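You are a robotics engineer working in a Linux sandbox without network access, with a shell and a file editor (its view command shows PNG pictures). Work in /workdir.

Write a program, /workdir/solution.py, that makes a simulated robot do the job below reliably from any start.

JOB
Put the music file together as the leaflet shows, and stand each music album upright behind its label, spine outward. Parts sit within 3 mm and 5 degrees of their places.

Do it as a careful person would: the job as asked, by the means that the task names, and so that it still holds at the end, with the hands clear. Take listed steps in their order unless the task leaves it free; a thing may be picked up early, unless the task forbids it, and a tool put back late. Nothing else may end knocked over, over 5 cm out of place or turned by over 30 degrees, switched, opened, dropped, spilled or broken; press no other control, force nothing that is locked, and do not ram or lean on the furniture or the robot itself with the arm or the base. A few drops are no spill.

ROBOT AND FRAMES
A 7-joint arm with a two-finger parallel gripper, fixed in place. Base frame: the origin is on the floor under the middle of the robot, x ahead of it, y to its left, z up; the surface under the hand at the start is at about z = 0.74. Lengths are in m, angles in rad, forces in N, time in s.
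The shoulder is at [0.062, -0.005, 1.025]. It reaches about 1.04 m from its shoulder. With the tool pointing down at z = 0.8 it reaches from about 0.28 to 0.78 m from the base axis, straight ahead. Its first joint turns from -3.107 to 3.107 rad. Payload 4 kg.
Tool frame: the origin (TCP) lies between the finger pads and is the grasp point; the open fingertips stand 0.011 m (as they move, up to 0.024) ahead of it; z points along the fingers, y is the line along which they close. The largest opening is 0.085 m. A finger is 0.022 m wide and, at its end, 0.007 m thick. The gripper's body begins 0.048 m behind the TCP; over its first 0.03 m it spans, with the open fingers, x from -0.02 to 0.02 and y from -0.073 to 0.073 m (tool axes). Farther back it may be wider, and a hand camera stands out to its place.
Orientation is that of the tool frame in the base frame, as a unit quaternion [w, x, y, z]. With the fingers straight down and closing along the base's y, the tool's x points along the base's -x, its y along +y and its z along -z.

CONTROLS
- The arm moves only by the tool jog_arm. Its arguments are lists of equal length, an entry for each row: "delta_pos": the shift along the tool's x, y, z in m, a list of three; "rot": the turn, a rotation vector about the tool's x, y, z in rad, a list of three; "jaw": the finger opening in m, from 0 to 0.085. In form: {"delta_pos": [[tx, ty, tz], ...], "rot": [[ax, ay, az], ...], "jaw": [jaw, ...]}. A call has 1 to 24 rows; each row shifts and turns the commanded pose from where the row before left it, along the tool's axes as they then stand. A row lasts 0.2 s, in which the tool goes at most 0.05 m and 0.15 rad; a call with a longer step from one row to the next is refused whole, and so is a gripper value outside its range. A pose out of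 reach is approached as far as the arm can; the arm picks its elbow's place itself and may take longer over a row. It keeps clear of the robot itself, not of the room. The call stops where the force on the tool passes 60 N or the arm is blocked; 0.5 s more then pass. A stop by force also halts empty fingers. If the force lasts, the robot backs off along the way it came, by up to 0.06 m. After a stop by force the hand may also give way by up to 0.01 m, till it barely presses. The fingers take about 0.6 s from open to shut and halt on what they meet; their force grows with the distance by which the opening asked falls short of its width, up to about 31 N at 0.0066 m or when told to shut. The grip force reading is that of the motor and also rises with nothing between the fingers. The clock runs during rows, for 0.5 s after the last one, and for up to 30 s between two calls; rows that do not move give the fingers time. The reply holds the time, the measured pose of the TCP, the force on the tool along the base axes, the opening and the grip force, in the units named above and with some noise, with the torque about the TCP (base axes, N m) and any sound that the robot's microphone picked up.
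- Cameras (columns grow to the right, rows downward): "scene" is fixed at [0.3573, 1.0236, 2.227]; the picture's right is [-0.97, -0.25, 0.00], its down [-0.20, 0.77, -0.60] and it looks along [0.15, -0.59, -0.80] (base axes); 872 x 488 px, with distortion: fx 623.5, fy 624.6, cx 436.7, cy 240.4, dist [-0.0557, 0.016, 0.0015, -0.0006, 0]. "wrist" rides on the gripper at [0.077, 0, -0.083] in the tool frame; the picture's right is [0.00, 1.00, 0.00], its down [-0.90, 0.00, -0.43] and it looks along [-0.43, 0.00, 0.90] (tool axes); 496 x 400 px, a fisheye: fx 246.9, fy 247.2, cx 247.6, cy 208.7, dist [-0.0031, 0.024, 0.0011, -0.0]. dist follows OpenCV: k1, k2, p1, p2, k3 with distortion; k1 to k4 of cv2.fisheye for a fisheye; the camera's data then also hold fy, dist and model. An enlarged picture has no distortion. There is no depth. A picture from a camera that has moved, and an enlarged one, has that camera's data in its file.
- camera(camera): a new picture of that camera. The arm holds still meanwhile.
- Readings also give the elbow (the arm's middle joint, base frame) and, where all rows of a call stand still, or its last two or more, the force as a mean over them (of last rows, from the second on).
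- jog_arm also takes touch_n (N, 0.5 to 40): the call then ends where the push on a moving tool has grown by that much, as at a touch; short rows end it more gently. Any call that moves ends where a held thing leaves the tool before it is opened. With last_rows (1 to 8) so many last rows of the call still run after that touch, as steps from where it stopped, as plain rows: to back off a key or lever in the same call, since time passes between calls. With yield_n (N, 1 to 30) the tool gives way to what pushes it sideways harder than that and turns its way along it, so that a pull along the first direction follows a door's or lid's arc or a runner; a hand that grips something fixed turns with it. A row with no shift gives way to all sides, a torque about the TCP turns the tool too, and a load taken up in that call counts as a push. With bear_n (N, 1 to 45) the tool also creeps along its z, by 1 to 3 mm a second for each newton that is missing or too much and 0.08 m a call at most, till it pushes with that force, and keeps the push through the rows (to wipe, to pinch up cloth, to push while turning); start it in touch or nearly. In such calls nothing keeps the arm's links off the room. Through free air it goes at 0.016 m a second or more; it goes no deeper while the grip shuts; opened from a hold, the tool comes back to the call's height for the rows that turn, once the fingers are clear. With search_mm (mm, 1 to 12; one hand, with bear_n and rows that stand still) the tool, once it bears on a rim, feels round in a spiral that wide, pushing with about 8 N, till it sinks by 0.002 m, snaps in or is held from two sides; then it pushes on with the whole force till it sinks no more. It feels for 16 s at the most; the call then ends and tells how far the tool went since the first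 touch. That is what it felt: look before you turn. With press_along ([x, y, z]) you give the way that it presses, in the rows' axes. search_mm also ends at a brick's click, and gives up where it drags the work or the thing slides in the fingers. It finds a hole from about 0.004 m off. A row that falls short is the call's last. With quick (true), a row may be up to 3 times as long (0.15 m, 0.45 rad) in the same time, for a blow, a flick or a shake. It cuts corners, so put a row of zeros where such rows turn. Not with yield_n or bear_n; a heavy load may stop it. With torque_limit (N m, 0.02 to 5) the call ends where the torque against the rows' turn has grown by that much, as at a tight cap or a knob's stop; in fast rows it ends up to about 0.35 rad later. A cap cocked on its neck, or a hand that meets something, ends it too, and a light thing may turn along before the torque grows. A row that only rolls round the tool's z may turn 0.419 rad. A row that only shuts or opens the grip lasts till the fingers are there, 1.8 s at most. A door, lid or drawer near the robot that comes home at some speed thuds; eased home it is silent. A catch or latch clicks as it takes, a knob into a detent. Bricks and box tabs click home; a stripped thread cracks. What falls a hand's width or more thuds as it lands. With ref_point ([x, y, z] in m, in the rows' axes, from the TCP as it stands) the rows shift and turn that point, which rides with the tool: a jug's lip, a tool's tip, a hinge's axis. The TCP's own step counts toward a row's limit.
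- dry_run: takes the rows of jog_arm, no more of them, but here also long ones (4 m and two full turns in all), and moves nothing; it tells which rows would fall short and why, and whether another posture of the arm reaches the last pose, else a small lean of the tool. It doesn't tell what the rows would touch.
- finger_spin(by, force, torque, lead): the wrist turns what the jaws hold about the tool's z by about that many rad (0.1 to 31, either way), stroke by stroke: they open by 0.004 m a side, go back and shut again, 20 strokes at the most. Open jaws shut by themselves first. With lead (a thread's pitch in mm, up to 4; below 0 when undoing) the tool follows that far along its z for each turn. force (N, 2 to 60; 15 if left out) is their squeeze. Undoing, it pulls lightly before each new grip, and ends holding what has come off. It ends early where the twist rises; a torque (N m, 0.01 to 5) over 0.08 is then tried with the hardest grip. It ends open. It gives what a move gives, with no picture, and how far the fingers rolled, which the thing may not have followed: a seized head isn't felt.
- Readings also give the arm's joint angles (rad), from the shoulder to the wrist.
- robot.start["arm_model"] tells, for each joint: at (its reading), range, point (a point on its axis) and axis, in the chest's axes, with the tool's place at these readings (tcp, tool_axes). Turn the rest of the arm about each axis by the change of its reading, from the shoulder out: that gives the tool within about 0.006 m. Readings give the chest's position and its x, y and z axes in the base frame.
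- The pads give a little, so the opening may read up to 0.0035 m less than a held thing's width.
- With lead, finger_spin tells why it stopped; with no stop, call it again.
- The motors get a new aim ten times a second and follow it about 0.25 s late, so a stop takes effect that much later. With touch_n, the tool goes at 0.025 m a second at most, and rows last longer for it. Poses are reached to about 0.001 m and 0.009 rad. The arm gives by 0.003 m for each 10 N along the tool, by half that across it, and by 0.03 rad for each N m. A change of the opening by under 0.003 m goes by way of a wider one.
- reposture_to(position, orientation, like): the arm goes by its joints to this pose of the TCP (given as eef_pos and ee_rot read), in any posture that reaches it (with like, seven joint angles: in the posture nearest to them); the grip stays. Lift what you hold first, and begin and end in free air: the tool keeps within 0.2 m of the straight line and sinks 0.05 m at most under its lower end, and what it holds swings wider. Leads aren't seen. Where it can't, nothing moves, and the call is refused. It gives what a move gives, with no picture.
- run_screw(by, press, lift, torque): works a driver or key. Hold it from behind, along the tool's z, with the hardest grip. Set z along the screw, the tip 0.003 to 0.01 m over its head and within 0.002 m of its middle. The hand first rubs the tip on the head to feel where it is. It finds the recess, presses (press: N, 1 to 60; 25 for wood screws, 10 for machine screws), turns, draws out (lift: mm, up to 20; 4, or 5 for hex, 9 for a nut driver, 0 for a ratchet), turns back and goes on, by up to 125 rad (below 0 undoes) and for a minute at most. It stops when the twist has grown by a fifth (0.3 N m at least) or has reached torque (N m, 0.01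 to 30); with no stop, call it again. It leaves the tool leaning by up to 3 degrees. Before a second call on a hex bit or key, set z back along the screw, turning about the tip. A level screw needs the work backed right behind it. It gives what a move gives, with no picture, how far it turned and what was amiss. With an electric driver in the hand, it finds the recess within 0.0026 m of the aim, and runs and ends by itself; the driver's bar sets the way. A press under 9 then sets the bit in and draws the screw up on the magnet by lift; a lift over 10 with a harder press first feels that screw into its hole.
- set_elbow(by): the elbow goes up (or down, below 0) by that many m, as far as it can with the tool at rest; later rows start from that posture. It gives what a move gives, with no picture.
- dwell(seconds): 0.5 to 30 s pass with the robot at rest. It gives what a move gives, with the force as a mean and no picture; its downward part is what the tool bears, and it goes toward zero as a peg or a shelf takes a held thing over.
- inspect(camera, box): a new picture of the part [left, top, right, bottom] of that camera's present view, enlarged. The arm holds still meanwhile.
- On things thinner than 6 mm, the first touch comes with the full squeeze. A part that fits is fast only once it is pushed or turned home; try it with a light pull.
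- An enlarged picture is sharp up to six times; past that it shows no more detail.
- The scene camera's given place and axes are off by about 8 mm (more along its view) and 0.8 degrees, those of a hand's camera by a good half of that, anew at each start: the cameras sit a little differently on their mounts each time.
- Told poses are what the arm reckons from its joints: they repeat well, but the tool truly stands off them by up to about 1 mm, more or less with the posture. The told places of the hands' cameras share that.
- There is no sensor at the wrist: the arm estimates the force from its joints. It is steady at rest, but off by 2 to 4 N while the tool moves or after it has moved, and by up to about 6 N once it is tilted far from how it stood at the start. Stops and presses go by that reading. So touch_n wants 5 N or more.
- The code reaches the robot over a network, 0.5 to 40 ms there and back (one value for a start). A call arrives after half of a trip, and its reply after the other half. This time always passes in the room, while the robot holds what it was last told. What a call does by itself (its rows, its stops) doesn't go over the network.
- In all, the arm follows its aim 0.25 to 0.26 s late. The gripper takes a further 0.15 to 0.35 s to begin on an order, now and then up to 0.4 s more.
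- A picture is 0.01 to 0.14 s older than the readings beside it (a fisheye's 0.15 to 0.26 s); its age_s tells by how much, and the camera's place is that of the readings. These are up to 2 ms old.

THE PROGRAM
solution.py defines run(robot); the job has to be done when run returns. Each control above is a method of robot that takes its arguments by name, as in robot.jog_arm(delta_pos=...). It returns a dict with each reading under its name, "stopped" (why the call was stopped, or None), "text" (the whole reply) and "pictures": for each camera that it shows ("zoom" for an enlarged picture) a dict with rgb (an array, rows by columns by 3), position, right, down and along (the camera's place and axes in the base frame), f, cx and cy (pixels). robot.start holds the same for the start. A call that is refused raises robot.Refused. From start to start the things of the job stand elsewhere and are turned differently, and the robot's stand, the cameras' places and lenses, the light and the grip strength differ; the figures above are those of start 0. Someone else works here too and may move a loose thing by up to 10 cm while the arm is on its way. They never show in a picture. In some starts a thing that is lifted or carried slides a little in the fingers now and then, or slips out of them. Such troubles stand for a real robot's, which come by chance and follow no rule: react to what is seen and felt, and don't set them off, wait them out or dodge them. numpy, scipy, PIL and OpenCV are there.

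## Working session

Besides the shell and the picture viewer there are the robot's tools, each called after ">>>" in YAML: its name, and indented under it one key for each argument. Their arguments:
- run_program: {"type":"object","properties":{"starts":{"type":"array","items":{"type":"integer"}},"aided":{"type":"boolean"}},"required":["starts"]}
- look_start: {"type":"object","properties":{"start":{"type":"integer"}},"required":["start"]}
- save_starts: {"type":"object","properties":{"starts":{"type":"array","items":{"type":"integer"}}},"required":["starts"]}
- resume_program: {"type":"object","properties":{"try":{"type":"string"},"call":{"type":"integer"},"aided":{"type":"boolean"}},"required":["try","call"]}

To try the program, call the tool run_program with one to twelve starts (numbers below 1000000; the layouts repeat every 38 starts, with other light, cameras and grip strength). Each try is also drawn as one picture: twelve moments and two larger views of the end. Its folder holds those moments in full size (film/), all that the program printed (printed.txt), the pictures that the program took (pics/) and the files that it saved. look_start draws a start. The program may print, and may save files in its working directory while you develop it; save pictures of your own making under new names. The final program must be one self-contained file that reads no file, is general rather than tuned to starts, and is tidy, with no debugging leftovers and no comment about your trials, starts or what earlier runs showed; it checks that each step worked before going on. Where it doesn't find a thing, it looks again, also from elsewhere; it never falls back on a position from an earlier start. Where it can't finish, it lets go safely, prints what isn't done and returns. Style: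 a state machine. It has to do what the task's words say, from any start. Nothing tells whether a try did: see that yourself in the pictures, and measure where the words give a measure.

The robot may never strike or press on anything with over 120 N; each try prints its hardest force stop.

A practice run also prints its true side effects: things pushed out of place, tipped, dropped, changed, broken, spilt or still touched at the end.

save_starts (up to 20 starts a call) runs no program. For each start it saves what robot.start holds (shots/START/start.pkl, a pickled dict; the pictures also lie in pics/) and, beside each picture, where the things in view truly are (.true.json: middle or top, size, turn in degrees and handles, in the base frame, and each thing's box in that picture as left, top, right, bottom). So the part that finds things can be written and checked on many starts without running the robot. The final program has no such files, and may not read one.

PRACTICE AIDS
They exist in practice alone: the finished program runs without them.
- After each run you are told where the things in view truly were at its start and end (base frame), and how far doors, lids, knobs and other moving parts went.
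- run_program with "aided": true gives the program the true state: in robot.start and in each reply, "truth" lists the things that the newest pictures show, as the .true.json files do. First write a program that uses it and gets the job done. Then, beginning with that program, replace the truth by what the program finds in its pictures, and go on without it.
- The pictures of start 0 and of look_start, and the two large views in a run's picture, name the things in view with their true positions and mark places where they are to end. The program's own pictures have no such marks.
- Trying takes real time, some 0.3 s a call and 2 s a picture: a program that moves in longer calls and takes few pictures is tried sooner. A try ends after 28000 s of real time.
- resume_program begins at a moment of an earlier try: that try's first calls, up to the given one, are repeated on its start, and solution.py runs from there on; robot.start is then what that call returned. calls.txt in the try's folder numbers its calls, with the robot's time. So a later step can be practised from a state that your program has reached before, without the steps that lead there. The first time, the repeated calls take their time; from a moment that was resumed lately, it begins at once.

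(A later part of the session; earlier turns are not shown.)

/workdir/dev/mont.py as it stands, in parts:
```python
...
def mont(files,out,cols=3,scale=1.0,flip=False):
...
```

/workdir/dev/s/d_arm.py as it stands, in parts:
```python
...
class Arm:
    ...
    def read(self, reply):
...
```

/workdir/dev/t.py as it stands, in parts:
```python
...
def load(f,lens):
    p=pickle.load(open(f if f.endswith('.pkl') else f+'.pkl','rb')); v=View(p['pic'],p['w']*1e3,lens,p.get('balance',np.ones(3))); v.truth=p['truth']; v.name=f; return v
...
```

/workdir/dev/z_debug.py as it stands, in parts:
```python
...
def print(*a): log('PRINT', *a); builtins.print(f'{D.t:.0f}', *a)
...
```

```bash
cd /workdir; cat dev/s/c_vision.py dev/s/d_arm.py
```

```text
# ---------------------------------------------------------------- seeing

CAMERA_MOUNT = shift(77, 0, -83) @ pitch(-25.5) @ yaw(90)


def crosses(origin, targets, boxes):
    """For each target, whether the way to it from the origin runs through one of the boxes."""
    rays = targets - origin
    rays = np.where(abs(rays) < 1e-9, 1e-9, rays)[:, None]
    first, second = (boxes[:, 0] + 0.2 - origin) / rays, (boxes[:, 1] - 0.2 - origin) / rays
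    enter, leave = np.minimum(first, second).max(2), np.maximum(first, second).min(2)
    return ((enter < leave) & (enter < 1) & (leave > 0)).any(1)


class View:
    """A picture of the hand camera. lens holds the error of its mount and focal length."""

    def __init__(self, picture, opening, lens, balance):
        self.image = cv2.GaussianBlur(np.float32(picture["rgb"] * balance), (0, 0), 0.7)
        axes = np.array([picture["right"], picture["down"], picture["along"]]).T
        self.told = frame(Rotation.from_matrix(axes).as_matrix(),
                          np.multiply(picture["position"], 1000))
        self.tool = self.told @ inv(CAMERA_MOUNT)
        self.focal = np.array([picture["f"], picture.get("fy", picture["f"])])
        self.centre = np.array([picture["cx"], picture["cy"]])
        self.fisheye = np.r_[1, picture["dist"]] if picture.get("model") == "fisheye" else None
        self.lens = lens
        half = opening / 2
        self.hand = np.array([[(-13, half - 0.5, -25), (13, half + 14, 26)],
                              [(-13, -half - 14, -25), (13, 0.5 - half, 26)],
                              [(-21, half - 0.5, -45), (21, half + 36, -17)],
                              [(-21, -half - 36, -45), (21, 0.5 - half, -17)],
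                              [(-22, -76, -160), (22, 76, -46)]])

    def camera(self, lens=None):
        return self.told @ twist(self.lens if lens is None else lens)

    def project(self, points, lens=None):
        lens = self.lens if lens is None else lens
        local = apply(inv(self.camera(lens)), points)
        if self.fisheye is None:
            scale = 1 / np.maximum(local[..., 2], 1e-3)
        else:
            radius = np.hypot(local[..., 0], local[..., 1]) + 1e-9
            angle = np.arctan2(radius, local[..., 2])
            scale = angle * np.polyval(self.fisheye[::-1], angle ** 2) / radius
        return self.centre + local[..., :2] * scale[..., None] * self.focal * (1 + lens[6] / 100)

    def contains(self, pixels, margin=4):
        size = np.array(self.image.shape[1::-1])
        return ((pixels > margin) & (pixels < size - 1 - margin)).all(-1)

    def shows(self, points, solids=()):
        """Which points lie in the picture, behind neither the hand nor a (shape, pose) solid."""
        clear = self.contains(self.project(points))
        eye = self.camera()[:3, 3]
        for boxes, pose in [(self.hand, self.tool)] + [(s.boxes, p) for s, p in solids]:
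            clear &= ~crosses(apply(inv(pose), eye), apply(inv(pose), points), boxes)
        return clear

    def sample(self, pixels):
        rows_columns = [pixels[..., 1], pixels[..., 0]]
        return np.stack([map_coordinates(self.image[..., channel], rows_columns, order=1,
                                         mode="nearest") for channel in range(3)], -1)


def likeness(rgb, colour):
    """From 0 to 1, how much pixels have the named colour."""
    hsv = cv2.cvtColor(np.float32(rgb).reshape(-1, 1, 3), cv2.COLOR_RGB2HSV)
    hue, saturation, value = np.moveaxis(hsv.reshape(np.shape(rgb)), -1, 0)
    middle, spread, palest, deepest = COLOURS[colour]
    off = abs((hue - middle + 180) % 360 - 180) / spread
    return (np.clip(3 - 2 * off, 0, 1) * np.clip((value - 18) / 14, 0, 1)
            * np.clip(1 + np.minimum(saturation - palest, deepest - saturation) / 0.1, 0, 1))


class Scan:
    """Scores a shape at every shift within the plane of a pose, for several turns about its z."""

    def __init__(self, shape, pose, views, span, turns, step, colour=None, solids=()):
        self.pose, self.views, self.step, self.colour = pose, views, step, colour
        self.turns, self.solids, self.layers = turns, solids, {}
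        self.span = np.ceil(np.divide(span, step)).astype(int)
        outline = np.r_[shape.points, shape.painted, shape.bare]
        rim = np.max([abs(apply(yaw(turn), outline)[:, :2]).max(0) for turn in turns], 0)
        self.rim = (rim / step).astype(int) + 2
        self.scores = np.array([self.score(shape, yaw(turn)) for turn in turns])

    def places(self, span, height):
        xs, ys = np.mgrid[-span[0]:span[0] + 1, -span[1]:span[1] + 1] * self.step
        return apply(self.pose, np.stack([xs, ys, np.full(xs.shape, height)], -1))

    def layer(self, height):
        """The pictures laid onto a plane: edge strength in eight directions, then the colour."""
        height = round(height / self.step) * self.step
        if height in self.layers:
            return self.layers[height]
        points = self.places(self.span + self.rim, height)
        size, coarse = points.shape[:2], points[::4, ::4]
        edges, paint = np.zeros((8, *size), np.float32), np.ones(size, np.float32)
        seen = np.zeros(size, np.float32)
        for view in self.views:
            rays = coarse - view.camera()[:3, 3]
            shown = view.shows(coarse.reshape(-1, 3), self.solids).reshape(coarse.shape[:2])
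            shown &= norm(rays[..., :2], axis=2) < -1.3 * rays[..., 2]
            if not shown.any():
                continue
            shown = shown.repeat(4, 0).repeat(4, 1)[:size[0], :size[1]]
            flat = cv2.remap(view.image, np.float32(view.project(points)), None, cv2.INTER_LINEAR)
            dx, dy = np.gradient(cv2.GaussianBlur(flat, (0, 0), 0.6), axis=(0, 1))
            xx, xy, yy = (dx * dx).sum(2), (dx * dy).sum(2), (dy * dy).sum(2)
            steep = [np.sqrt(np.maximum(xx * c * c + 2 * xy * c * s + yy * s * s, 0))
                     for c, s in np.float32([(np.cos(a), np.sin(a)) for a in np.arange(8) * np.pi / 8])]
            for k in range(8):
                edges[k] += shown * np.maximum(steep[k] - steep[k - 4], 0) / (steep[k] + 8)
            if self.colour:
                paint = np.where(shown, np.minimum(paint, likeness(flat, self.colour)), paint)
            seen += shown
        lacking = np.maximum(min(2, len(self.views)) - seen, 0)
        self.layers[height] = np.r_[(edges + 0.15 * lacking) / (seen + lacking),
                                    [paint * seen / (seen + lacking)]]
        return self.layers[height]

    def mean(self, points, channels):
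        total = np.zeros(2 * self.span + 1, np.float32)
        for point, channel in zip(points, channels):
            x, y = self.rim + np.round(point[:2] / self.step).astype(int)
            total += self.layer(point[2])[channel, x:x + total.shape[0], y:y + total.shape[1]]
        return total / max(1, len(points))

    def score(self, shape, turn):
        """High only where the edges on all sides show, and the colour fills the shape alone."""
        points, inward = apply(turn, shape.points), apply(turn, shape.inward)
        directions = np.round(np.arctan2(inward[:, 1], inward[:, 0]) * 8 / np.pi).astype(int) % 8
        sides = [np.equal(shape.groups, group) for group in sorted(set(shape.groups))]
        score = np.exp(np.average([np.log(self.mean(points[side], directions[side]) + 0.05)
                                   for side in sides], 0, [side.sum() ** 0.5 for side in sides]))
        if self.colour:
            paint = self.mean(apply(turn, shape.painted), itertools.repeat(8))
            spill = self.mean(apply(turn, shape.bare), itertools.repeat(8))
            score = score * (0.1 + 0.9 * paint) * (1 - 0.7 * spill)
        return score

    def best(self, taken=()):
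        """The best (pose, score) that keeps off the footprints of some (shape, pose) solids."""
        places, scores = self.places(self.span, 0), self.scores
        for shape, pose in taken:
            near = abs(apply(inv(pose), places)[..., :2]) < shape.size[:2] / 2 + 12
            scores = scores * ~near.all(2)
        k, i, j = np.unravel_index(scores.argmax(), scores.shape)
        return frame(self.pose[:3, :3], places[i, j]) @ yaw(self.turns[k]), float(scores[k, i, j])


class Matches:
    """The edges that a view shows within some mm of where a shape's edges are expected."""

    def __init__(self, shape, pose, view, radius, solids=()):
        points = apply(pose, shape.points)
        index = np.flatnonzero(view.shows(points, [(shape, pose), *solids]))
        self.view, self.expected = view, len(index)
        pixels = view.project(points[index])
        along = view.project(apply(pose, (shape.points + 0.1 * shape.along)[index])) - pixels
        inward = view.project(apply(pose, (shape.points + 0.1 * shape.inward)[index])) - pixels
        along /= norm(along, axis=1, keepdims=True) + 1e-12
        normal = along[:, ::-1] * (-1, 1)
        normal *= np.where((inward * normal).sum(1) < 0, -1, 1)[:, None]
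        self.scale = view.focal[0] / norm(points - view.camera()[:3, 3], axis=1).mean()
        extent = max(2.0, radius * self.scale)
        offsets = np.arange(-extent - 1.5, extent + 1.51, 0.5)
        across = pixels[:, None] + normal[:, None] * offsets[:, None]
        profile = np.mean([view.sample(across + k * along[:, None]) for k in (-1.5, 0, 1.5)], 0)
        slope, offsets = (profile[:, 4:] - profile[:, :-4]) / 2, offsets[3:-3]
        slope = slope.mean(2) if shape.pale else norm(slope, axis=2) / np.sqrt(3)
        before, top, after = slope[:, :-2], slope[:, 1:-1], slope[:, 2:]
        peaks = top * (top >= np.maximum(before, after)) * np.exp(-0.5 * (offsets / extent) ** 2)
        peak = peaks.argmax(1)
        before, top, after = (part[np.arange(len(peak)), peak] for part in (before, top, after))
        found = peaks.max(1) > 1.5
        offset = offsets[peak] + (before - after) / np.minimum(before - 2 * top + after, -1e-6) / 4
        self.index, self.normal = index[found], normal[found]
        self.points = shape.points[self.index]
        self.pixels = (pixels + normal * offset[:, None])[found]
        self.weight = np.minimum(top[found] / 8, 1)

    def misses(self, pose, lens=None):
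        """How far the edges found lie from those of the shape at this pose, in mm."""
        pixels = self.view.project(apply(pose, self.points), lens)
        return ((pixels - self.pixels) * self.normal).sum(1) / self.scale

    def tolerance(self):
        return max(0.25, 0.45 / self.scale)


def robust_solve(misses, weights, values, sigmas):
    """Gauss-Newton with Cauchy weights, and a prior that draws the values toward zero."""
    values, free = np.array(values, float), np.flatnonzero(sigmas)
    prior = np.diag(1 / np.square(np.array(sigmas, float)[free]))
    for _ in range(5):
        now = misses(values)
        slopes = np.array([(misses(values + 0.01 * unit) - now) / 0.01
                           for unit in np.eye(len(values))[free]])
        weighted = slopes * weights / (1 + (now / 2) ** 2)
        values[free] -= np.linalg.solve(weighted @ slopes.T + prior,
                                        weighted @ now + prior @ values[free])
    return values


def fit(shape, pose, views, sigmas, radii=(1.5, 1.0, 0.7), solids=()):
    """Refine a pose. Also gives the share of the edges in view that are where they should be."""
    values = np.zeros(6)
    for radius in radii:
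        sets = [Matches(shape, pose @ twist(values), view, radius, solids) for view in views]

        def misses(values):
            return np.concatenate([m.misses(pose @ twist(values)) / m.tolerance() for m in sets])

        values = robust_solve(misses, np.concatenate([m.weight for m in sets]), values, sigmas)
    support = (abs(misses(values)) < 2.5).sum() / max(12, sum(m.expected for m in sets))
    return pose @ twist(values), support


def calibrate(views, poses, lens):
    """Find the camera's error from views of the file and its pose in each. Gives the true pose."""
    sigmas = np.r_[4, 4, 8, 0.7, 0.7, 0.7, 0.3, 9, 9, 9, 0, 0, 2, [0.3] * 3 * len(views)]
    values, start = np.r_[lens, np.zeros(len(sigmas) - 7)], poses[0]

    def placed(values):
        return [shift(*play) @ start @ twist(values[7:13]) for play in values[13:].reshape(-1, 3)]

    def misses(values):
        return np.concatenate([m.misses(pose, values[:7]) / m.tolerance()
                               for m, pose in zip(sets, placed(values))])

    for radius in (1.0, 1.0, 0.7):
        sets = [Matches(FILE, pose, view, radius) for view, pose in zip(views, poses)]
        for _ in range(2):
            values = robust_solve(misses, np.concatenate([m.weight for m in sets]) / 4, values, sigmas)
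        lens[:], poses = values[:7], placed(values)
    support = (abs(misses(values)) < 2.5).sum() / max(1, sum(m.expected for m in sets))
    return start @ twist(values[7:13]), support


def end_evidence(shape, pose, view, drops, end, back, colour):
    """For each drop below the pose, how clearly the part's edge runs up to this end and stops."""
    def pixels(offset):
        return view.project(apply(pose, np.add(end, offset)) - drops[:, None] * (0, 0, 1))

    def colours(steps, side):
        return view.sample(tip[:, None] + back[:, None] * steps[:, None] + across[:, None] * side)

    def contrast(a, b):
        difference = norm(a - b, axis=-1)
        return difference / (difference + 20)

    def stripe(steps):
        middle, aside = colours(steps, 0), shape.size[1] / 2 + 1.3
        stands_out = np.minimum(*(contrast(middle, colours(steps, side)) for side in (-aside, aside)))
        return (stands_out * (likeness(middle, colour) if colour else 1)).mean(1)

    tip = pixels((0, 0, 0))
    across, back = pixels((0, 1, 0)) - tip, pixels(back) - tip
    back /= norm(back, axis=1, keepdims=True)
    steps = np.linspace(0.6, 5, 8) * norm(across, axis=1).mean()
    cut = np.mean([contrast(colours(np.array([2.0]), side), colours(np.array([-2.0]), side))[:, 0]
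                   for side in np.array([-0.2, 0, 0.2]) * shape.size[1]], 0)
    return cut * np.maximum(stripe(steps) - stripe(-steps) + 0.2, 0) * view.contains(tip)


def find_sag(shape, pose, view, colour=None):
    """How far below a pose the held part hangs, from where its ends show, and how clearly."""
    drops = np.arange(-7, 45, 0.2)
    score = np.mean([maximum_filter1d(end_evidence(shape, pose, view, drops, *end, colour), spread)
                     for end in shape.ends for spread in (1, 13)], 0) / (1 + abs(drops) / 80)
    return drops[score.argmax()], score.max()


def read_order(view, beyond):
    """The albums' colours from left to right in the leaflet's largest drawing, or None."""
    rows, columns = np.indices(view.image.shape[:2])
    rays = np.dstack([(np.dstack([columns, rows]) - view.centre) / view.focal, np.ones(rows.shape)])
    camera = inv(beyond) @ view.camera()
    rays = rays @ camera[:3, :3].T
    ahead = camera[0, 3] + rays[..., 0] * camera[2, 3] / np.maximum(-rays[..., 2], 1e-3) > 0
    masks = {colour: np.float32((likeness(view.image, colour) > 0.5) & ahead) for colour in ALBUM_COLOURS}
    window = int(view.focal[0] * 0.15)
    paper = np.float32(view.image.min(2) > 0.7 * view.image.max(2))
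    amount = np.min([cv2.blur(mask, (window, window)) for mask in masks.values()], 0)
    amount *= cv2.blur(paper, (2 * window, 2 * window)) > 0.5
    if amount.max() < 0.01:
        return None
    row, column = np.unravel_index(cv2.blur(amount, (window // 2, window // 2)).argmax(), rows.shape)
    near = np.hypot(rows - row, columns - column) < 0.75 * window
    middles = {}
    for colour, mask in masks.items():
        count, _, stats, centres = cv2.connectedComponentsWithStats(np.uint8(mask * near))
        if count < 2:
            return None
        middles[colour] = centres[1 + stats[1:, cv2.CC_STAT_AREA].argmax(), 0]
    gaps = np.diff(sorted(middles.values()))
    return sorted(middles, key=middles.get) if gaps.min() > 0.4 * np.median(gaps) else None


class Eye:
    """Takes the hand camera's pictures."""

    def __init__(self, robot, arm):
        self.robot, self.arm = robot, arm
        self.lens, self.balance = np.zeros(7), np.ones(3)
        self.first = self.view(robot.start["pictures"]["wrist"])

    def view(self, picture):
        return View(picture, self.arm.opening, self.lens, self.balance)

    def wide(self):
        return self.view(self.robot.camera(camera="wrist")["pictures"]["wrist"])

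    def close(self, points):
        """An enlarged picture of the part of the view that holds these points."""
        pixels = self.first.project(apply(self.first.tool @ inv(self.arm.aim), points))
        size = np.array(self.first.image.shape[1::-1])
        low, high = np.clip(pixels.min(0) - 12, 0, size), np.clip(pixels.max(0) + 12, 0, size)
        half = np.clip((high - low).max(), 100, 300) / 2
        middle = np.clip((low + high) / 2, half, size - half)
        box = [int(value) for value in np.r_[middle - half, middle + half]]
        return self.view(self.robot.inspect(camera="wrist", box=box)["pictures"]["zoom"])


# ---------------------------------------------------------------- moving

class Trouble(Exception):
    """A step did not work out."""


class Blocked(Trouble):
    """The hand or the held part met something."""


class Dropped(Trouble):
    """The held part has left the fingers."""


class Slid(Trouble):
    """The held part no longer hangs in the fingers as it has to."""


class Unseen(Trouble):
    """A thing does not show where it was looked for."""


class Arm:
    """Moves the tool through poses and keeps the latest readings."""

    FARTHEST, NEAREST = 722.0, 270.0

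    def __init__(self, robot):
        self.robot = robot
        model = robot.start["arm_model"]
        chest = frame(np.transpose(robot.start["chest axes"]),
                      np.multiply(robot.start["chest position"], 1000))
        self.zero, self.limits = np.array(model["at"]), np.array(model["range"])
        self.pivots = apply(chest, np.multiply(model["point"], 1000))
        self.axes = np.array(model["axis"]) @ chest[:3, :3].T
        self.axes /= norm(self.axes, axis=1, keepdims=True)
        self.home = chest @ frame(Rotation.from_matrix(np.transpose(model["tool_axes"])).as_matrix(),
                                  np.multiply(model["tcp"], 1000))
        self.shoulder, self.wrist = self.pivots[1], apply(inv(self.home), self.pivots[5])
        self.jaw, self.holding = 85.0, False
        self.read(robot.start)
        self.aim = self.pose

    def read(self, reply):
        w, x, y, z = reply["ee_rot"]
        self.pose = frame(Rotation.from_quat([x, y, z, w]).as_matrix(),
                          np.multiply(reply["eef_pos"], 1000))
        self.force = np.array(reply.get("mean force", reply["contact_force"]))
        self.opening = reply["gripper_width"] * 1000
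        self.joints = np.array(reply["joint angles"])
        return reply

    def stretch(self, pose):
        return norm(apply(pose, self.wrist) - self.shoulder)

    def reachable(self, pose):
        """The pose, drawn back where it is too far for the arm and raised where it is too near."""
        for _ in range(200):
            if self.stretch(pose) > self.FARTHEST:
                pose = shift(x=-2) @ pose
            elif self.stretch(pose) < self.NEAREST:
                pose = shift(z=2) @ pose
        return pose

    def forward(self, joints):
        """The tool's pose at these joint angles, and its Jacobian."""
        motion, pivots, axes = np.eye(4), [], []
        for pivot, axis, angle in zip(self.pivots, self.axes, joints - self.zero):
            pivots.append(apply(motion, pivot))
            axes.append(motion[:3, :3] @ axis)
            motion = motion @ twist(np.r_[pivot, np.degrees(axis * angle)]) @ shift(*-pivot)
        pose = motion @ self.home
        return pose, np.r_[np.cross(axes, pose[:3, 3] - pivots).T / 300, np.transpose(axes)]

    def posture(self, goal):
        """Joint angles for a pose, with the elbow on top and the forearm hardly rolled."""
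        x, y, _ = apply(goal, self.wrist) - self.shoulder
        lean = np.arccos(-goal[2, 2])
        joints = np.array([np.arctan2(y, x), 0.3, 0, 1.5, 0, 1.4 - 1.5 * lean, 0])
        for count in range(60):
            pose, jacobian = self.forward(joints)
            error = np.r_[(goal[:3, 3] - pose[:3, 3]) / 300, np.radians(untwist(goal @ inv(pose))[3:])]
            solver = jacobian.T @ inv(jacobian @ jacobian.T + 1e-3 * np.eye(6))
            elbow = -np.eye(7)[2] * joints[2] * (count < 45)
            change = solver @ error + (np.eye(7) - solver @ jacobian) @ elbow
            joints = np.clip(joints + change / max(1, abs(change).max() / 0.3), *self.limits.T)
        return joints

    def swing(self, goal):
        """Go through free air by the joints, ending in a well-defined posture."""
        x, y, z, w = Rotation.from_matrix(goal[:3, :3]).as_quat()
        try:
            reply = self.robot.reposture_to(position=(goal[:3, 3] / 1000).tolist(),
                                            orientation=[w, x, y, z],
                                            like=self.posture(goal).tolist())
        except self.robot.Refused:
            self.move(goal)
        else:
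            self.settle(self.read(reply), goal)

    def move(self, *goals, step=45.0, turn=8.0, rest=2, touch=None):
        """Go along straight lines, by at most step and turn in each row, then rest some rows."""
        poses = [self.aim]
        for goal in goals:
            start = poses[-1]
            line, arc = goal[:3, 3] - start[:3, 3], untwist(inv(start) @ goal) * (0, 0, 0, 1, 1, 1)
            count = int(max(1, np.ceil(norm(line) / step - 1e-6), np.ceil(norm(arc) / turn - 1e-6)))
            poses += [shift(*line * k / count) @ start @ twist(arc * k / count)
                      for k in range(1, count + 1)]
        poses += poses[-1:] * rest
        for first in range(0, len(poses) - 1, 24):
            batch = poses[first:first + 25]
            rows = np.array([untwist(inv(a) @ b) for a, b in zip(batch, batch[1:])])
            reply = self.robot.jog_arm(delta_pos=(rows[:, :3] / 1000).tolist(),
                                       rot=np.radians(rows[:, 3:]).tolist(),
                                       jaw=[self.jaw / 1000] * len(rows),
                                       **({"touch_n": touch} if touch else {}))
            self.settle(self.read(reply), batch[-1])

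    def settle(self, reply, goal):
        arrived = not reply["stopped"] and distance(self.pose, goal) < 8
        self.aim = goal if arrived else self.pose
        if self.holding and (self.opening < 1.2 or "left the tool" in (reply["stopped"] or "")):
            self.holding = False
            raise Dropped("the part left the fingers")
        if not arrived:
            raise Blocked(reply["stopped"] or "the arm fell short")

    def grip(self, opening):
        self.jaw, self.holding = opening, False
        self.move(self.aim, rest=0)

    def rise(self, height, **options):
        """Go straight up to a height of the tool, drawing back as the arm's reach demands."""
        way = height - self.aim[2, 3]
        if way > 0.5:
            shares = np.linspace(0, 1, 2 + int(way / 45))[1:]
            self.move(*(self.reachable(shift(z=way * share) @ self.aim) for share in shares), **options)
```

```bash
cd /workdir; cat dev/s/e_job.py
```

```text
# ---------------------------------------------------------------- the job

@dataclass(frozen=True, eq=False)
class Kind:
    """How one kind of part is handled."""
    name: str
    shape: Shape
    grip_at: tuple      # x and z of the grasp on the part
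    lean: float         # of the fingers at the grasp
    gap: float          # opening that goes round the part
    release: float      # opening that lets go of it in the file
    sunk: float         # how deep it stands in its holder
    most_sag: float     # how far it may slide in the fingers before it is gripped anew
    carried: float      # height of its foot over the mat on the way


MIRROR = Kind("mirror panel", PANEL, (0, 128), 15, 24, 20, 27, 17, 182)
WALL = Kind("divider", DIVIDER, (5, 112), 20, 20, 14, 27, 16, 182)
TAG = Kind("label", LABEL, (0, 58), 0, 20, 11, 15, 14, 150)
LYING = Kind("album", ALBUM_LYING, (0, 134), 0, 28, 28, 46, 9, 190)
STANDING = Kind("album", ALBUM_STANDING, (0, 201), 20, 36, 19, 46, 15, 250)

HOLDER_FLOOR = 6.0      # over the mat
FILE_FLOOR = 12.0
TRAVEL_HEIGHT = 290.0
UPEND = shift(z=74) @ pitch(90) @ shift(z=-105)     # the standing album within the lying one


@dataclass(eq=False)
class Part:
    kind: Kind
    colour: str
    goal: np.ndarray                # in the file's frame
    pose: np.ndarray = None         # where it was last seen at rest
    home: np.ndarray = None         # where it last stood in its holder
    done: bool = False
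    troubles: int = 0

    def name(self):
        return f"{self.colour} {self.kind.name}"

    def paint(self):
        """The colour of its upper edge; the pages at an album's head have none."""
        return None if self.kind is STANDING else self.colour


class State(enum.Enum):
    FIND_FILE = enum.auto()
    CALIBRATE = enum.auto()
    READ_LEAFLET = enum.auto()
    CHOOSE = enum.auto()
    SURVEY = enum.auto()
    LOCATE = enum.auto()
    GRASP = enum.auto()
    STAND_UP = enum.auto()
    CARRY = enum.auto()
    INSERT = enum.auto()
    CHECK = enum.auto()
    PUT_BACK = enum.auto()
    WITHDRAW = enum.auto()
    REVIEW = enum.auto()
    FINISH = enum.auto()
    DONE = enum.auto()


class Job:
    """The state machine. Each state is the method of its name, and gives the next state."""

    MOST_TROUBLES = 9

    def __init__(self, robot):
        self.arm = Arm(robot)
        self.eye = Eye(robot, self.arm)
        self.file = shift(600, 0, 742)      # until it is found: the middle of the reach
        self.parts, self.part = [], None
        self.held = np.eye(4)               # the held part in the tool's frame
        self.seeming_sag = 0.0              # what the camera made of it before it was lifted
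        self.album_slots = []
        self.surveys = self.troubles = self.reviews = 0

    def run(self):
        state = State.FIND_FILE
        while state is not State.DONE:
            try:
                state = getattr(self, state.name.lower())()
            except Trouble as trouble:
                state = self.react(state, trouble)

    def react(self, state, trouble):
        """The state that deals with a step gone wrong."""
        part = self.part
        print(f"{state.name.lower()}{f' ({part.name()})' if part else ''}: {trouble}")
        if state is State.FINISH:
            return State.DONE
        if part is None:
            self.troubles += 1
            if self.troubles > self.MOST_TROUBLES:
                return State.FINISH
            return State.CHOOSE if self.parts else State.FIND_FILE
        part.troubles += 1
        if self.arm.holding:
            if state is State.PUT_BACK and part.troubles > self.MOST_TROUBLES:
                return State.FINISH
            again = state in (State.CARRY, State.INSERT) and part.troubles % 3
            return State.CARRY if again and not isinstance(trouble, Slid) else State.PUT_BACK
        if part.troubles > self.MOST_TROUBLES:
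            return State.FINISH
        if isinstance(trouble, Unseen):
            part.pose = None
            return State.SURVEY
        if state is State.INSERT:
            part.pose = self.file @ part.goal
        return State.WITHDRAW

    # ---- helpers

    def travel(self, goal, jaw=None):
        """Take the empty hand over everything to a pose."""
        arm, height = self.arm, self.file[2, 3] + TRAVEL_HEIGHT
        arm.rise(height, rest=0)
        arm.swing(arm.reachable(shift(z=max(0, height - goal[2, 3])) @ goal))
        arm.jaw = jaw or arm.jaw
        arm.move(arm.reachable(goal))

    def solids(self, but=None):
        """The parts that may hide something from the camera."""
        known = [part for part in self.parts if part.pose is not None and part is not but]
        solids = [(part.kind.shape, self.file @ part.goal if part.done else part.pose)
                  for part in known if not (part is self.part and self.arm.holding)]
        if self.arm.holding:
            solids.append((self.part.kind.shape, self.arm.aim @ self.held))
        return solids

    def in_file(self, pose):
        return (abs((inv(self.file) @ pose)[:2, 3]) < 100).all()

    def look_at_file(self):
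        return self.eye.close(apply(self.file, FILE.corners()))

    def track_file(self, views):
        """Bring the file's pose up to date; it is loose and may have been moved."""
        solids = self.solids()
        for span, turn, step in ((0, 0, 0), (14, 4, 1.0), (130, 30, 2.0)):
            guess = self.file
            if span > 100:
                views = views + [self.eye.wide()]
                solids = solids[-1:] if self.arm.holding else []
            if span:
                turns = np.arange(-turn, turn + step, step)
                guess, _ = Scan(FILE, guess, views, (span, span), turns, step, solids=solids).best()
            pose, support = fit(FILE, guess, views, (2, 2, 0.3, 0, 0, 1), solids=solids)
            if support > 0.5:
                moved = distance(pose, self.file)
                self.file = pose
                return moved
        raise Unseen("the file does not show")

    def measure(self, part, span):
        """Look at a part from where the hand is, within a span of where it is thought to be."""
        shape = part.kind.shape
        top = shape.corners()[1::2]
        view = self.eye.close(apply(part.pose, np.r_[top + (*span, 0), top - (*span, 0)]))
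        turns = np.arange(-6, 6.1, 0.75)
        pose, _ = Scan(shape, part.pose, [view], span, turns, 0.5, part.paint()).best()
        pose, support = fit(shape, pose, [view], (1, 1, 0, 0, 0, 2), radii=(0.8, 0.6))
        if support < 0.6:
            raise Unseen("it is not where it was")
        part.pose = pose

    def look_in_hand(self):
        """A view of the held part, how far it seems to hang below its pose, and how clearly."""
        part, shape = self.part, self.part.kind.shape
        ends = apply(self.arm.aim @ self.held, [end for end, _ in shape.ends])
        view = self.eye.close([*ends, *(ends - (0, 0, 35)), self.arm.aim[:3, 3]])
        colour = part.colour if part.kind in (TAG, LYING) else None
        return view, *find_sag(shape, view.tool @ self.held, view, colour)

    def check_hold(self):
        """See how the part hangs in the fingers. Gives how far it has slid since the last look."""
        view, sag, clarity = self.look_in_hand()
        if clarity < 0.08:
            raise Slid("it does not show in the fingers as it should")
        sag -= self.seeming_sag
        pose, _ = fit(self.part.kind.shape, shift(z=-sag) @ view.tool @ self.held, [view],
                      (0, 0.3, 0, 0, 0, 0.1), radii=(1.0, 0.7))
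        self.held = inv(view.tool) @ pose
        return sag

    def require_hold(self):
        self.check_hold()
        kind = self.part.kind
        if inv(self.held)[2, 3] - kind.grip_at[1] > kind.most_sag:
            raise Slid("it has slid too far in the fingers")

    def grasp_pose(self, part):
        """The tool's pose at the grasp, leaning as far as the reach calls for."""
        (x, z), lean = part.kind.grip_at, part.kind.lean
        if part.kind is TAG and self.in_file(part.pose):
            z = max(z, self.file[2, 3] + 113 - part.pose[2, 3])
        while part.kind is LYING and lean < 40 and self.arm.stretch(
                part.pose @ shift(x, 0, z + 55) @ pointing(lean)) > Arm.FARTHEST:
            lean += 1
        return part.pose @ shift(x, 0, z) @ pointing(lean)

    def bring(self, *poses, **options):
        """Move so that the held part goes through these poses."""
        self.arm.move(*(pose @ inv(self.held) for pose in poses), **options)

    def feel_down(self, path, start, end, limit, step=2.0):
        """Lower the part along path(height) in steps, and yield each height at which it bears."""
        self.bring(path(start + 3), path(start), step=20, rest=3)
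        free, height = self.arm.force[2], start
        while height > end:
            height = max(end, height - step)
            self.bring(path(height))
            while self.arm.force[2] - free > limit:
                yield height

    def enter(self, path, start, end, across, limit=3.0, step=2.0):
        """Lower the part into a slot; where it bears on the rim, slide it to and fro across it."""
        sweeps = [1.5, 2.5, 3.5, 2.0, 3.0]
        for height in self.feel_down(path, start, end, limit, step):
            if not sweeps:
                raise Blocked("it does not go into its slot")
            if self.check_hold() > 2:
                self.bring(path(height + 3), path(height))
                sweeps.pop()
                continue
            aside = np.multiply(across, sweeps.pop(0))
            ends = [shift(*aside * side) @ path(height) for side in (1, 1, -1, -1, 0)]
            self.bring(*ends, step=1.3)

    def seat(self, path, floor, limit=5.0):
        """Lower the part within its slot until it stands on the floor."""
        self.bring(path(floor + 15), touch=14)
        bears = next(self.feel_down(path, floor + 12, floor - 7, limit), floor)
        if bears > floor + 3 and bears - self.check_hold() > floor + 4:
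            raise Blocked("it does not go all the way down")

    def set_down(self, pose):
        """Stand the held part in a slot of a holder, from above, and let go."""
        kind = self.part.kind

        def path(height):
            return shift(z=height) @ pose

        foot = (self.arm.aim @ self.held)[2, 3] - pose[2, 3]
        if foot > kind.sunk:
            self.enter(path, kind.sunk + 14, kind.sunk - 10, pose[:3, 1], limit=4, step=3)
        self.seat(path, 0, limit=7)
        self.arm.grip(kind.gap)
        self.part.pose = self.part.home = pose

    # ---- getting ready

    def find_file(self):
        views = []
        height = 1130 + 30 * (self.troubles % 3)
        for y in (0, 200, -200):
            self.travel(shift(480 + 40 * (self.troubles % 2), y, height) @ pointing(20))
            views.append(self.eye.wide())
        middle = shift(600, 0, self.file[2, 3])
        self.file, score = Scan(FILE, middle, views, (250, 400), np.arange(-45, 46, 3), 2.5).best()
        if score < 0.22:
            raise Unseen("the file does not show")
        return State.CALIBRATE

    def calibrate(self):
        """Measure how the camera truly sits on the hand, from views of the file all round."""
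        views, poses = [], []
        for x, y, z, turn, lean in ((-60, -110, 280, 0, 20), (-40, 0, 250, -70, 15),
                                    (0, 0, 250, 0, 0), (-150, 0, 270, 0, 40),
                                    (-40, 0, 250, 70, 15), (-60, 110, 280, 0, 20)):
            self.travel(self.file @ yaw(turn) @ shift(x, y, z) @ pointing(lean))
            view = self.look_at_file()
            scans = [Scan(FILE, self.file @ shift(z=dz), [view], (15, 15), np.arange(-3, 4, 1.5), 1.25)
                     for dz in range(-20, 21, 5)]
            guess, _ = max((scan.best() for scan in scans), key=lambda found: found[1])
            pose, support = fit(FILE, guess, [view], (5, 5, 5, 1, 1, 2), radii=(2, 1.5, 1, 1))
            if support > 0.5:
                views.append(view)
                poses.append(pose)
        if len(views) < 5:
            raise Unseen("the file does not show from all sides")
        self.file, support = calibrate(views, poses, self.eye.lens)
        if support < 0.5:
            self.eye.lens[:] = 0
            raise Unseen("the views of the file do not agree")
        white = np.median([view.sample(view.project(apply(self.file, (x, y, FILE_FLOOR))[None]))[0]
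                           for view in views for x in (-20, 20) for y in (-25, 25)], 0)
        self.eye.balance = self.eye.balance * white.mean() / white
        return State.READ_LEAFLET

    def read_leaflet(self):
        """Read the order of the labels; two views have to agree on it."""
        orders = []
        for x, y, turn in ((-40, 0, 0), (-20, 70, 0), (-20, -70, 0), (-60, 0, 30), (-60, 0, -30)):
            stand = self.file @ shift(x, y) @ yaw(turn)
            self.travel(stand @ shift(z=330) @ pointing(45))
            view = self.eye.close(apply(stand, [(220, -160, 0), (220, 160, 0), (400, 0, 250)]))
            order = read_order(view, self.file @ shift(100, 0, 160))
            if order and order in orders:
                break
            orders.append(order)
        else:
            raise Unseen("the leaflet cannot be read")
        side = 90 if self.file[1, 3] > -1 else -90
        places = list(zip(order, COMPARTMENTS))
        self.parts = (
            [Part(MIRROR, "copper", shift(82.8, 0, FILE_FLOOR) @ yaw(side))]
            + [Part(WALL, "pink", shift(1.5, y, FILE_FLOOR)) for y in DIVIDER_SLOTS]
            + [Part(TAG, colour, shift(-84.9, y, 48) @ yaw(90)) for colour, y in places]
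            + [Part(LYING, colour, shift(1.4, y, FILE_FLOOR)) for colour, y in places])
        return State.SURVEY

    # ---- finding the parts

    def survey(self):
        """Look over the table on both sides of the file for the parts whose places are unknown."""
        x, aside, z = ((-50, 0, 320), (-90, 50, 370), (-10, -50, 350))[self.surveys % 3]
        self.surveys += 1
        views = []
        for y in (320, 200, -200, -320) if self.surveys == 1 else (340, 200, 0, -200, -340):
            self.travel(self.file @ shift(x, y + aside, z) @ pointing(5), jaw=85)
            views.append(self.eye.close(apply(self.file, [(-190, y - 200, 40), (110, y + 200, 130)])))
        level = self.file @ shift(-20, 0, HOLDER_FLOOR)
        missing = [part for part in self.parts if part.pose is None]
        scans = {}
        for part in sorted(missing, key=lambda part: -part.kind.shape.size.prod()):
            kind = part.kind
            if (kind, part.colour) not in scans:
                if kind is TAG:
                    grid = level @ yaw(90), views, (540, 260), np.arange(-30, 31, 10), 1.5
                else:
                    grid = level, views, (220, 540), np.arange(-20, 21, 1.5), 1.5
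                scans[kind, part.colour] = Scan(kind.shape, *grid, part.paint())
            pose, score = scans[kind, part.colour].best(self.solids() + [(FILE, self.file)])
            if score > 0.15:
                part.pose = pose
        return State.CHOOSE

    def choose(self):
        """The next part: the leaflet's order of kinds, and among albums the outermost first."""
        left = [part for part in self.parts if not part.done]
        if not left:
            self.part = None
            return State.REVIEW
        peers = [part for part in left if part.kind.name == left[0].kind.name]
        seen = [part for part in peers if part.pose is not None]
        if not seen:
            self.part = peers[0]
            raise Unseen("it is nowhere to be seen")
        self.part = max(seen, key=lambda part: (part.kind is STANDING, distance(part.pose, self.file)))
        return State.LOCATE

    def locate(self):
        """Measure the part from above, and once more just before the fingers go round it."""
        part = self.part
        over = part.kind.shape.size[2] - part.kind.grip_at[1]
        back = -70 if part.kind is TAG else 0
        self.travel(shift(z=over + 105) @ self.grasp_pose(part) @ shift(x=back), jaw=part.kind.gap)
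        self.measure(part, (22, 14))
        self.arm.move(self.arm.reachable(shift(z=over + 36) @ self.grasp_pose(part)))
        self.measure(part, (3, 3))
        if not self.in_file(part.pose):
            part.home = part.pose
        return State.GRASP

    # ---- handling a part

    def grasp(self):
        arm, part = self.arm, self.part
        goal = self.grasp_pose(part)
        over = part.kind.shape.size[2] - part.kind.grip_at[1]
        arm.move(arm.reachable(shift(z=over + 28) @ goal), goal, step=20, touch=14)
        arm.grip(0)
        if not -3 < arm.opening - part.kind.shape.size[1] < 2 or arm.opening < 1.2:
            raise Blocked("the fingers have not closed on it")
        arm.holding = True
        error = untwist(inv(part.pose) @ goal @ inv(arm.pose) @ part.pose) * (1, 0, 1, 0, 1, 0)
        self.held = inv(goal) @ part.pose @ twist(error)
        _, sag, clarity = self.look_in_hand()
        self.seeming_sag = sag if clarity > 0.08 and abs(sag) < 6.5 else 0.0
        arm.rise(goal[2, 3] + part.kind.sunk + 8, step=8)
        self.require_hold()
        return State.STAND_UP if part.kind is LYING else State.CARRY

    def tip_hand(self, place, leans):
        """Lean the hand through these angles within the arm's own plane, above a place."""
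        arm = self.arm
        x, y, _ = place[:3, 3] - arm.shoulder
        spot = (shift(*arm.shoulder[:2], self.file[2, 3] + 360)
                @ yaw(np.degrees(np.arctan2(y, x))) @ shift(x=585))
        arm.rise(spot[2, 3], rest=0)
        arm.move(arm.reachable(spot @ pointing(leans[0])), rest=0)
        for lean in leans:
            arm.swing(arm.reachable(spot @ pointing(lean)))

    def stand_up(self):
        """Turn a lying album upright and stand it in the book block, to be gripped at its head."""
        arm, part = self.arm, self.part
        lean = np.degrees(np.arccos(-arm.aim[2, 2]))
        self.album_slots.append(part.pose @ shift(x=-30))
        upright = self.held @ UPEND
        roomy = [slot for slot in self.album_slots
                 if arm.stretch(slot @ shift(z=110) @ inv(upright)) > 300]
        slot = roomy[-1] if roomy else self.album_slots[0]
        self.tip_hand(slot, (lean, lean + 45, lean + 90))
        part.kind, self.held = STANDING, upright
        self.bring(shift(z=235) @ slot, shift(z=100) @ slot)
        self.set_down(slot)
        arm.move(arm.aim @ shift(z=-35), step=15, rest=0)
        self.tip_hand(slot, (lean + 90, lean + 45, 20))
        return State.LOCATE

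    def carry(self):
        """Bring the part high over the file, and look at both."""
        arm, part = self.arm, self.part
        height = part.kind.carried
        arm.rise(arm.aim[2, 3] + self.file[2, 3] + height - (arm.aim @ self.held)[2, 3], rest=0)
        for _ in range(3):
            back = {TAG: -25, STANDING: -90}.get(part.kind, -30)
            above = self.file @ shift(back, 0, height - part.goal[2, 3]) @ part.goal
            arm.move(arm.reachable(above @ inv(self.held)), step=35)
            if self.track_file([self.look_at_file()]) < 8:
                break
        self.require_hold()
        return State.INSERT

    def hover(self, pose):
        """Hold the part just over its slot and take the last look at both."""
        self.bring(pose, step=25)
        if self.track_file([self.look_at_file()]) > 8:
            raise Blocked("the file has moved")
        self.check_hold()

    def insert(self):
        arm, part = self.arm, self.part
        {MIRROR: self.insert_panel, WALL: self.insert_divider, TAG: self.insert_label,
         STANDING: self.insert_album}[part.kind](part.goal)
        arm.grip(part.kind.release)
        part.pose = self.file @ part.goal
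        arm.rise(part.pose[2, 3] + part.kind.shape.size[2] + 32, step=15, rest=0)
        return State.CHECK

    def insert_panel(self, goal):
        """Tilt one corner into its rail, then the other, and slide the panel down."""
        def path(height, corner=77.5, tilt=0.0, back=0.0):
            for lean in np.arange(0, 12, 0.25):
                pose = (self.file @ shift(82.8 - back, 0, 137) @ pitch(-lean) @ yaw(heading(goal))
                        @ shift(corner, 0, height - 137) @ pitch(tilt) @ shift(x=-77.5))
                if self.arm.stretch(pose @ inv(self.held)) < Arm.FARTHEST + 5:
                    break
            return pose

        self.hover(path(155, 75.5, 5.5, 15))
        across = self.file[:3, 0]
        self.bring(path(150, 75.5, 5.5))
        self.enter(lambda height: path(height, 75.5, 5.5), 142, 130, across)
        self.bring(path(130, 78, 5.5), path(133, 78.5, 3.5), step=2)
        self.enter(lambda height: path(height, 78.5, 3.5), 133, 121, across)
        self.bring(path(122), step=2, turn=1.2)
        self.bring(*map(path, (105, 85, 60)), touch=14)
        self.seat(path, FILE_FLOOR)

    def insert_divider(self, goal):
        """Tilt the front corner between the front ribs, then level it into the rear ones."""
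        def path(height, corner=-77.0, tilt=0.0):
            return self.file @ shift(corner, goal[1, 3], height) @ pitch(-tilt) @ shift(x=78.5)

        self.hover(path(110, -85, 8))
        across = self.file[:3, 1]
        self.bring(path(101, -82, 8), path(95, -75.5, 8), step=20)
        self.enter(lambda height: path(height, -75.5, 8), 90, 77, across)
        self.bring(path(72), step=2, turn=1.7)
        self.enter(path, 66, 52, across)
        self.seat(path, FILE_FLOOR)

    def insert_label(self, goal):
        """Lay the label against the front wall and slide it down its pocket."""
        def path(height, back=0.0):
            return self.file @ shift(-84.3 - back, goal[1, 3], height) @ yaw(90)

        self.hover(path(97, 8))
        self.bring(path(84, 3), path(83.5), step=4)
        self.enter(lambda height: path(min(height, 83.5)), 83, 72, self.file[:3, 1])
        clear_of_wall = 113 - inv(self.held)[2, 3]
        self.bring(path(max(52, clear_of_wall), 0.6), step=10)

    def insert_album(self, goal):
        def path(height):
            return self.file @ shift(z=height - FILE_FLOOR) @ goal

        self.arm.move(self.arm.reachable(shift(x=-12) @ path(STANDING.carried) @ inv(self.held)), rest=0)
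        self.bring(shift(x=-12) @ path(185), path(158), step=25)
        self.seat(path, FILE_FLOOR, limit=4)

    # ---- checking and mending

    def view_from_both_sides(self, part):
        views = []
        for side in (-55, 55):
            x, y, z = apply(part.goal, (0, side, part.kind.shape.size[2] + 95))
            goal = self.file @ shift(x - 44, y, z) @ pointing(20)
            self.arm.rise(goal[2, 3], rest=0)
            self.arm.move(self.arm.reachable(goal))
            views.append(self.look_at_file())
        self.track_file(views)
        return views

    def verify(self, part, views):
        """Measure a part in the file. It is done if it sits in its place."""
        shape, goal = part.kind.shape, self.file @ part.goal
        solids = self.solids(but=part)
        scans = [Scan(shape, goal @ shift(z=dz), views, (12, 14), (-2, -1, 0, 1, 2), 0.75,
                      part.paint(), solids) for dz in (0, 3, 7, 12, 18, 26)]
        guess, _ = max((scan.best() for scan in scans), key=lambda found: found[1])
        pose, support = fit(shape, guess, views, (2, 2, 2, 0, 0.5, 1), radii=(1.0, 0.8), solids=solids)
        part.done = False
        if support < 0.5:
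            raise Unseen("it does not show in its place")
        part.pose = pose
        along, across, up = abs((inv(goal) @ pose)[:3, 3])
        part.done = along < 3 and across < 4.5 and up < 3

    def check(self):
        self.verify(self.part, self.view_from_both_sides(self.part))
        if not self.part.done:
            raise Blocked("it does not sit in its place")
        return State.CHOOSE

    def review(self):
        """Look over the albums once more, since one may have nudged another."""
        self.reviews += 1
        albums = sorted((part for part in self.parts if part.kind is STANDING),
                        key=lambda part: abs(part.goal[1, 3]))
        views = self.view_from_both_sides(albums[0])
        for self.part in albums:
            self.verify(self.part, views)
        self.part = None
        settled = all(part.done for part in albums)
        return State.FINISH if settled or self.reviews > 4 else State.CHOOSE

    def put_back(self):
        """Stand the held part in its holder again, to grip it afresh."""
        arm, part = self.arm, self.part
        now = arm.aim @ self.held
        if norm((now - part.home)[:2, 3]) > 10:
            height = self.file[2, 3] + part.kind.carried
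            arm.rise(arm.aim[2, 3] + height - now[2, 3], rest=0)
            arm.move(arm.reachable(shift(z=height - part.home[2, 3]) @ part.home @ inv(self.held)))
        self.set_down(part.home)
        return State.WITHDRAW

    def withdraw(self):
        """Open the fingers and take the hand up and clear."""
        arm, part = self.arm, self.part
        arm.grip(max(arm.opening, part.kind.release))
        if arm.aim[2, 2] > -0.5:
            arm.move(arm.aim @ shift(z=-35), step=15, rest=0)
            self.tip_hand(arm.aim, (90, 45, 20))
        arm.rise(arm.aim[2, 3] + 60, step=15)
        if part.troubles > self.MOST_TROUBLES:
            return State.FINISH
        return State.LOCATE if part.pose is not None else State.CHOOSE

    def finish(self):
        """Let go, take the hand clear and tell what is not done."""
        left = [part.name() for part in self.parts if not part.done]
        if not self.parts:
            print("Not done: the file or its leaflet was not found, so nothing was put together.")
        else:
            print("Not done: " + ", ".join(left) if left else "The music file is complete.")
        if self.arm.holding:
            self.arm.grip(self.part.kind.gap)
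        self.arm.rise(self.file[2, 3] + TRAVEL_HEIGHT + 60, step=25)
        return State.DONE


def run(robot):
    Job(robot).run()
```

```bash
cd /workdir; cat dev/z_debug.py dev/t.py dev/mont.py
```

```text
# ================================================================ DEV WRAPPER (not part of the final program)
import pickle, builtins, traceback
np.set_printoptions(precision=1, suppress=True, linewidth=220)
class D: n = 0; t = 0; truth = []; job = None; last = {}; stop_after = None
def log(*a):
    with open('log.txt', 'a') as f: builtins.print(f'{D.t:5.0f}', *a, file=f)
def print(*a): log('PRINT', *a); builtins.print(f'{D.t:.0f}', *a)
NAMES = {'mirror panel': 'mirror panel', 'divider': 'file divider', 'label': 'file label', 'album': 'music album'}
def terr(name, shape, pose):
    c = apply(pose, (0, 0, shape.size[2] / 2)); L = [t for t in D.truth if t['name'] == name]
    if not L: return ''
    t = min(L, key=lambda t: norm(np.multiply(t['centre'], 1e3) - c))
    return f"err {c - np.multiply(t['centre'], 1e3)} tyaw {t['yaw']} tilt {t['tilt']}"
def perr(part, pose=None): return terr(NAMES[part.kind.name], part.kind.shape, part.pose if pose is None else pose)
def pz(P): return np.r_[P[:3, 3], heading(P)]
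def wrap(cls, name, after=None, before=None):
    f = getattr(cls, name) if cls else globals()[name]
    def g(*a, **k):
        if before: before(*a, **k)
        r = f(*a, **k)
        if after: after(r, *a, **k)
        return r
    setattr(cls, name, g) if cls else globals().__setitem__(name, g)
def note(reply):
    D.t = reply.get('t', D.t)
    if reply.get('truth'): D.truth = reply['truth']
    for l in reply.get('text', '').split('\n'):
        if 'heard' in l: log('   SOUND', l[:120])
class Spy:
    def __init__(s, r): s.r = r; s.start = r.start; s.Refused = r.Refused
    def __getattr__(s, n):
        def f(**k):
            try: o = getattr(s.r, n)(**k)
            except s.r.Refused as e: log('   REFUSED', n, str(e)[:200]); raise
            note(o)
            if o['stopped']: log('   STOP', n, o['stopped'], 'F', o.get('contact_force'))
            if n == 'reposture_to' and abs(np.subtract(o['joint angles'], k['like'])).max() > 0.3: log('   POSTURE', np.round(k['like'], 2).tolist(), o['joint angles'])
            return o
        return f
def saved(v, eye, picture):
    D.n += 1; j = D.job
    pickle.dump(dict(pic=picture, w=eye.arm.opening / 1e3, lens=eye.lens.copy(), balance=eye.balance, truth=D.truth,
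        file=j and j.file, held=j and j.held, part=j and j.part and (j.part.kind.name, j.part.kind is STANDING, j.part.colour, j.part.pose),
        parts=j and [(p.kind.name, p.kind is STANDING, p.colour, p.goal, p.pose, p.done) for p in j.parts]), open(f'v{D.n:03d}.pkl', 'wb'))
wrap(Eye, 'view', saved)
wrap(Scan, 'best', lambda r, *a, **k: D.last.__setitem__('scan', max(round(r[1], 2), D.last.get('scan', 0))) or D.last.setdefault('scans', []).append(round(r[1], 2)))
wrap(None, 'fit', lambda r, *a, **k: D.last.setdefault('fit', []).append(round(float(r[1]), 2)))
wrap(None, 'find_sag', lambda r, *a, **k: log('   sag', f'v{D.n}', np.round(r, 2).tolist()))
wrap(None, 'read_order', lambda r, *a, **k: log('   order', f'v{D.n}', r))
wrap(None, 'calibrate', lambda r, v, p, lens: log('   cal', np.round(lens, 2).tolist(), pz(r[0]), round(r[1], 2), terr('music file', FILE, r[0]), take()))
def take():
    s = f"v{D.n} scan {D.last.get('scan')} fit {D.last.get('fit')}"; D.last.clear(); return s
wrap(Job, 'measure', lambda r, j, p, *a: log('   measure', take(), pz(p.pose), perr(p)))
wrap(Job, 'track_file', lambda r, j, v: log('   file', take(), pz(j.file), terr('music file', FILE, j.file)))
wrap(Job, 'check_hold', lambda r, j: log('   hold', take(), 'grip', inv(j.held)[:3, 3], perr(j.part, j.arm.aim @ j.held)))
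wrap(Job, 'verify', lambda r, j, p, v: log('   verify', p.name(), take(), untwist(inv(j.file @ p.goal) @ p.pose), p.done, perr(p)))
wrap(Job, 'react', lambda r, j, s, t: log('   REACT', take(), '->', r.name))
def surveyed(r, j):
    log('   scores', f'v{D.n}', D.last.get('scans')); D.last.clear()
    for p in j.parts:
        if not p.done: log('     ', p.name(), None if p.pose is None else (pz(inv(j.file) @ p.pose), perr(p)))
    if D.stop_after == 'survey': raise SystemExit
wrap(Job, 'survey', surveyed)
_feel = Job.feel_down
def feel(j, path, start, end, *a, **k):
    D.forces = []
    try:
        for h in _feel(j, path, start, end, *a, **k): D.forces.append(f'BEAR@{h:.0f}'); yield h
    finally: log('   feel', start, ' '.join(D.forces[-26:])); D.forces = None
Job.feel_down = feel; D.forces = None
wrap(Job, 'bring', lambda r, j, *a, **k: D.forces is not None and D.forces.append(f'{j.arm.force[2]:.1f}'))
for _s in State:
    if _s is not State.DONE: wrap(Job, _s.name.lower(), before=lambda j, _s=_s: log(_s.name, j.part.name() if j.part else '', j.arm.joints, take() if D.last else ''))
def run(robot):
    D.job = None; job = Job(Spy(robot)); D.job = job
    try: job.run()
    except SystemExit: pass
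    except Exception: print(traceback.format_exc()[-900:])
    for t in D.truth: log('END', t['name'], t['centre'], t['yaw'], t['tilt'])
import pickle,glob,time,sys,os
os.chdir('/workdir')
for f in sorted(glob.glob('dev/s/[a-c]_*.py')): exec(compile(open(f).read(),f,'exec'),globals()) if 0 else None
exec(compile(''.join(open(f).read() for f in sorted(glob.glob('dev/s/[a-e]_*.py'))),'sol','exec'),globals())
sys.path.insert(0,'dev'); from mont import mont
np.set_printoptions(precision=2,suppress=True,linewidth=200)
def load(f,lens):
    p=pickle.load(open(f if f.endswith('.pkl') else f+'.pkl','rb')); v=View(p['pic'],p['w']*1e3,lens,p.get('balance',np.ones(3))); v.truth=p['truth']; v.name=f; return v
def tr(v,name): return [t for t in v.truth if t['name']==name]
def overlay(v,items,z=2,solids=()):
    im=cv2.resize(v.image[...,::-1].clip(0,255).astype(np.uint8),None,fx=z,fy=z,interpolation=cv2.INTER_CUBIC)
    for sh,P in items:
        X=apply(P,sh.points); ok=v.shows(X,[(sh,P),*solids])
        for u,o in zip(v.project(X),ok):
            if abs(u).max()<5000: cv2.circle(im,(int(u[0]*z+z/2),int(u[1]*z+z/2)),1,(0,255,255) if o else (255,0,0),-1)
    cv2.putText(im,v.name[-14:],(3,14),0,0.5,(0,255,255),1)
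    return im
def pz(P): return np.r_[P[:3,3],heading(P)]
import sys,cv2,numpy as np
def mont(files,out,cols=3,scale=1.0,flip=False):
    ims=[]
    for f in files:
        im=cv2.imread(f) if isinstance(f,str) else f
        if scale!=1: im=cv2.resize(im,None,fx=scale,fy=scale,interpolation=cv2.INTER_CUBIC if scale>1 else cv2.INTER_AREA)
        im=im.copy()
        if isinstance(f,str): cv2.putText(im,f.split('/')[-1][:-4],(3,14),0,0.5,(0,255,255),1)
        ims.append(im)
    H=max(i.shape[0] for i in ims);W=max(i.shape[1] for i in ims)
    rows=(len(ims)+cols-1)//cols
    M=np.zeros((rows*H,cols*W,3),np.uint8)
    for k,i in enumerate(ims): M[k//cols*H:k//cols*H+i.shape[0],k%cols*W:k%cols*W+i.shape[1]]=i
    cv2.imwrite(out,M)
if __name__=='__main__':
    d,out,cols,scale=sys.argv[1:5]
    mont([f'{d}/{n}'+('' if n.endswith('.png') else '.png') for n in sys.argv[5:]],'/workdir/pics/'+out+'.png',int(cols),float(scale))
```

```bash
cd /workdir; cat > dev/t7.py <<'E'
exec(open('/workdir/dev/t.py').read())
ims=[]
for s in (19,7):
  for n in (13,14):
    p=pickle.load(open(f'runs/016_start{s}/v{n:03d}.pkl','rb'))
    v=load(f'runs/016_start{s}/v{n:03d}.pkl',p['lens'])
    print(v.image.shape,v.focal)
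    ims.append(v.image[...,::-1].clip(0,255).astype(np.uint8))
mont(ims,'pics/a.png',2,1.0)
E
python3 dev/t7.py
```

```text
(496, 496, 3) [265.5 265.5]
(496, 496, 3) [265.5 265.5]
(496, 496, 3) [260.9 260.9]
(496, 496, 3) [264.2 264.2]
```

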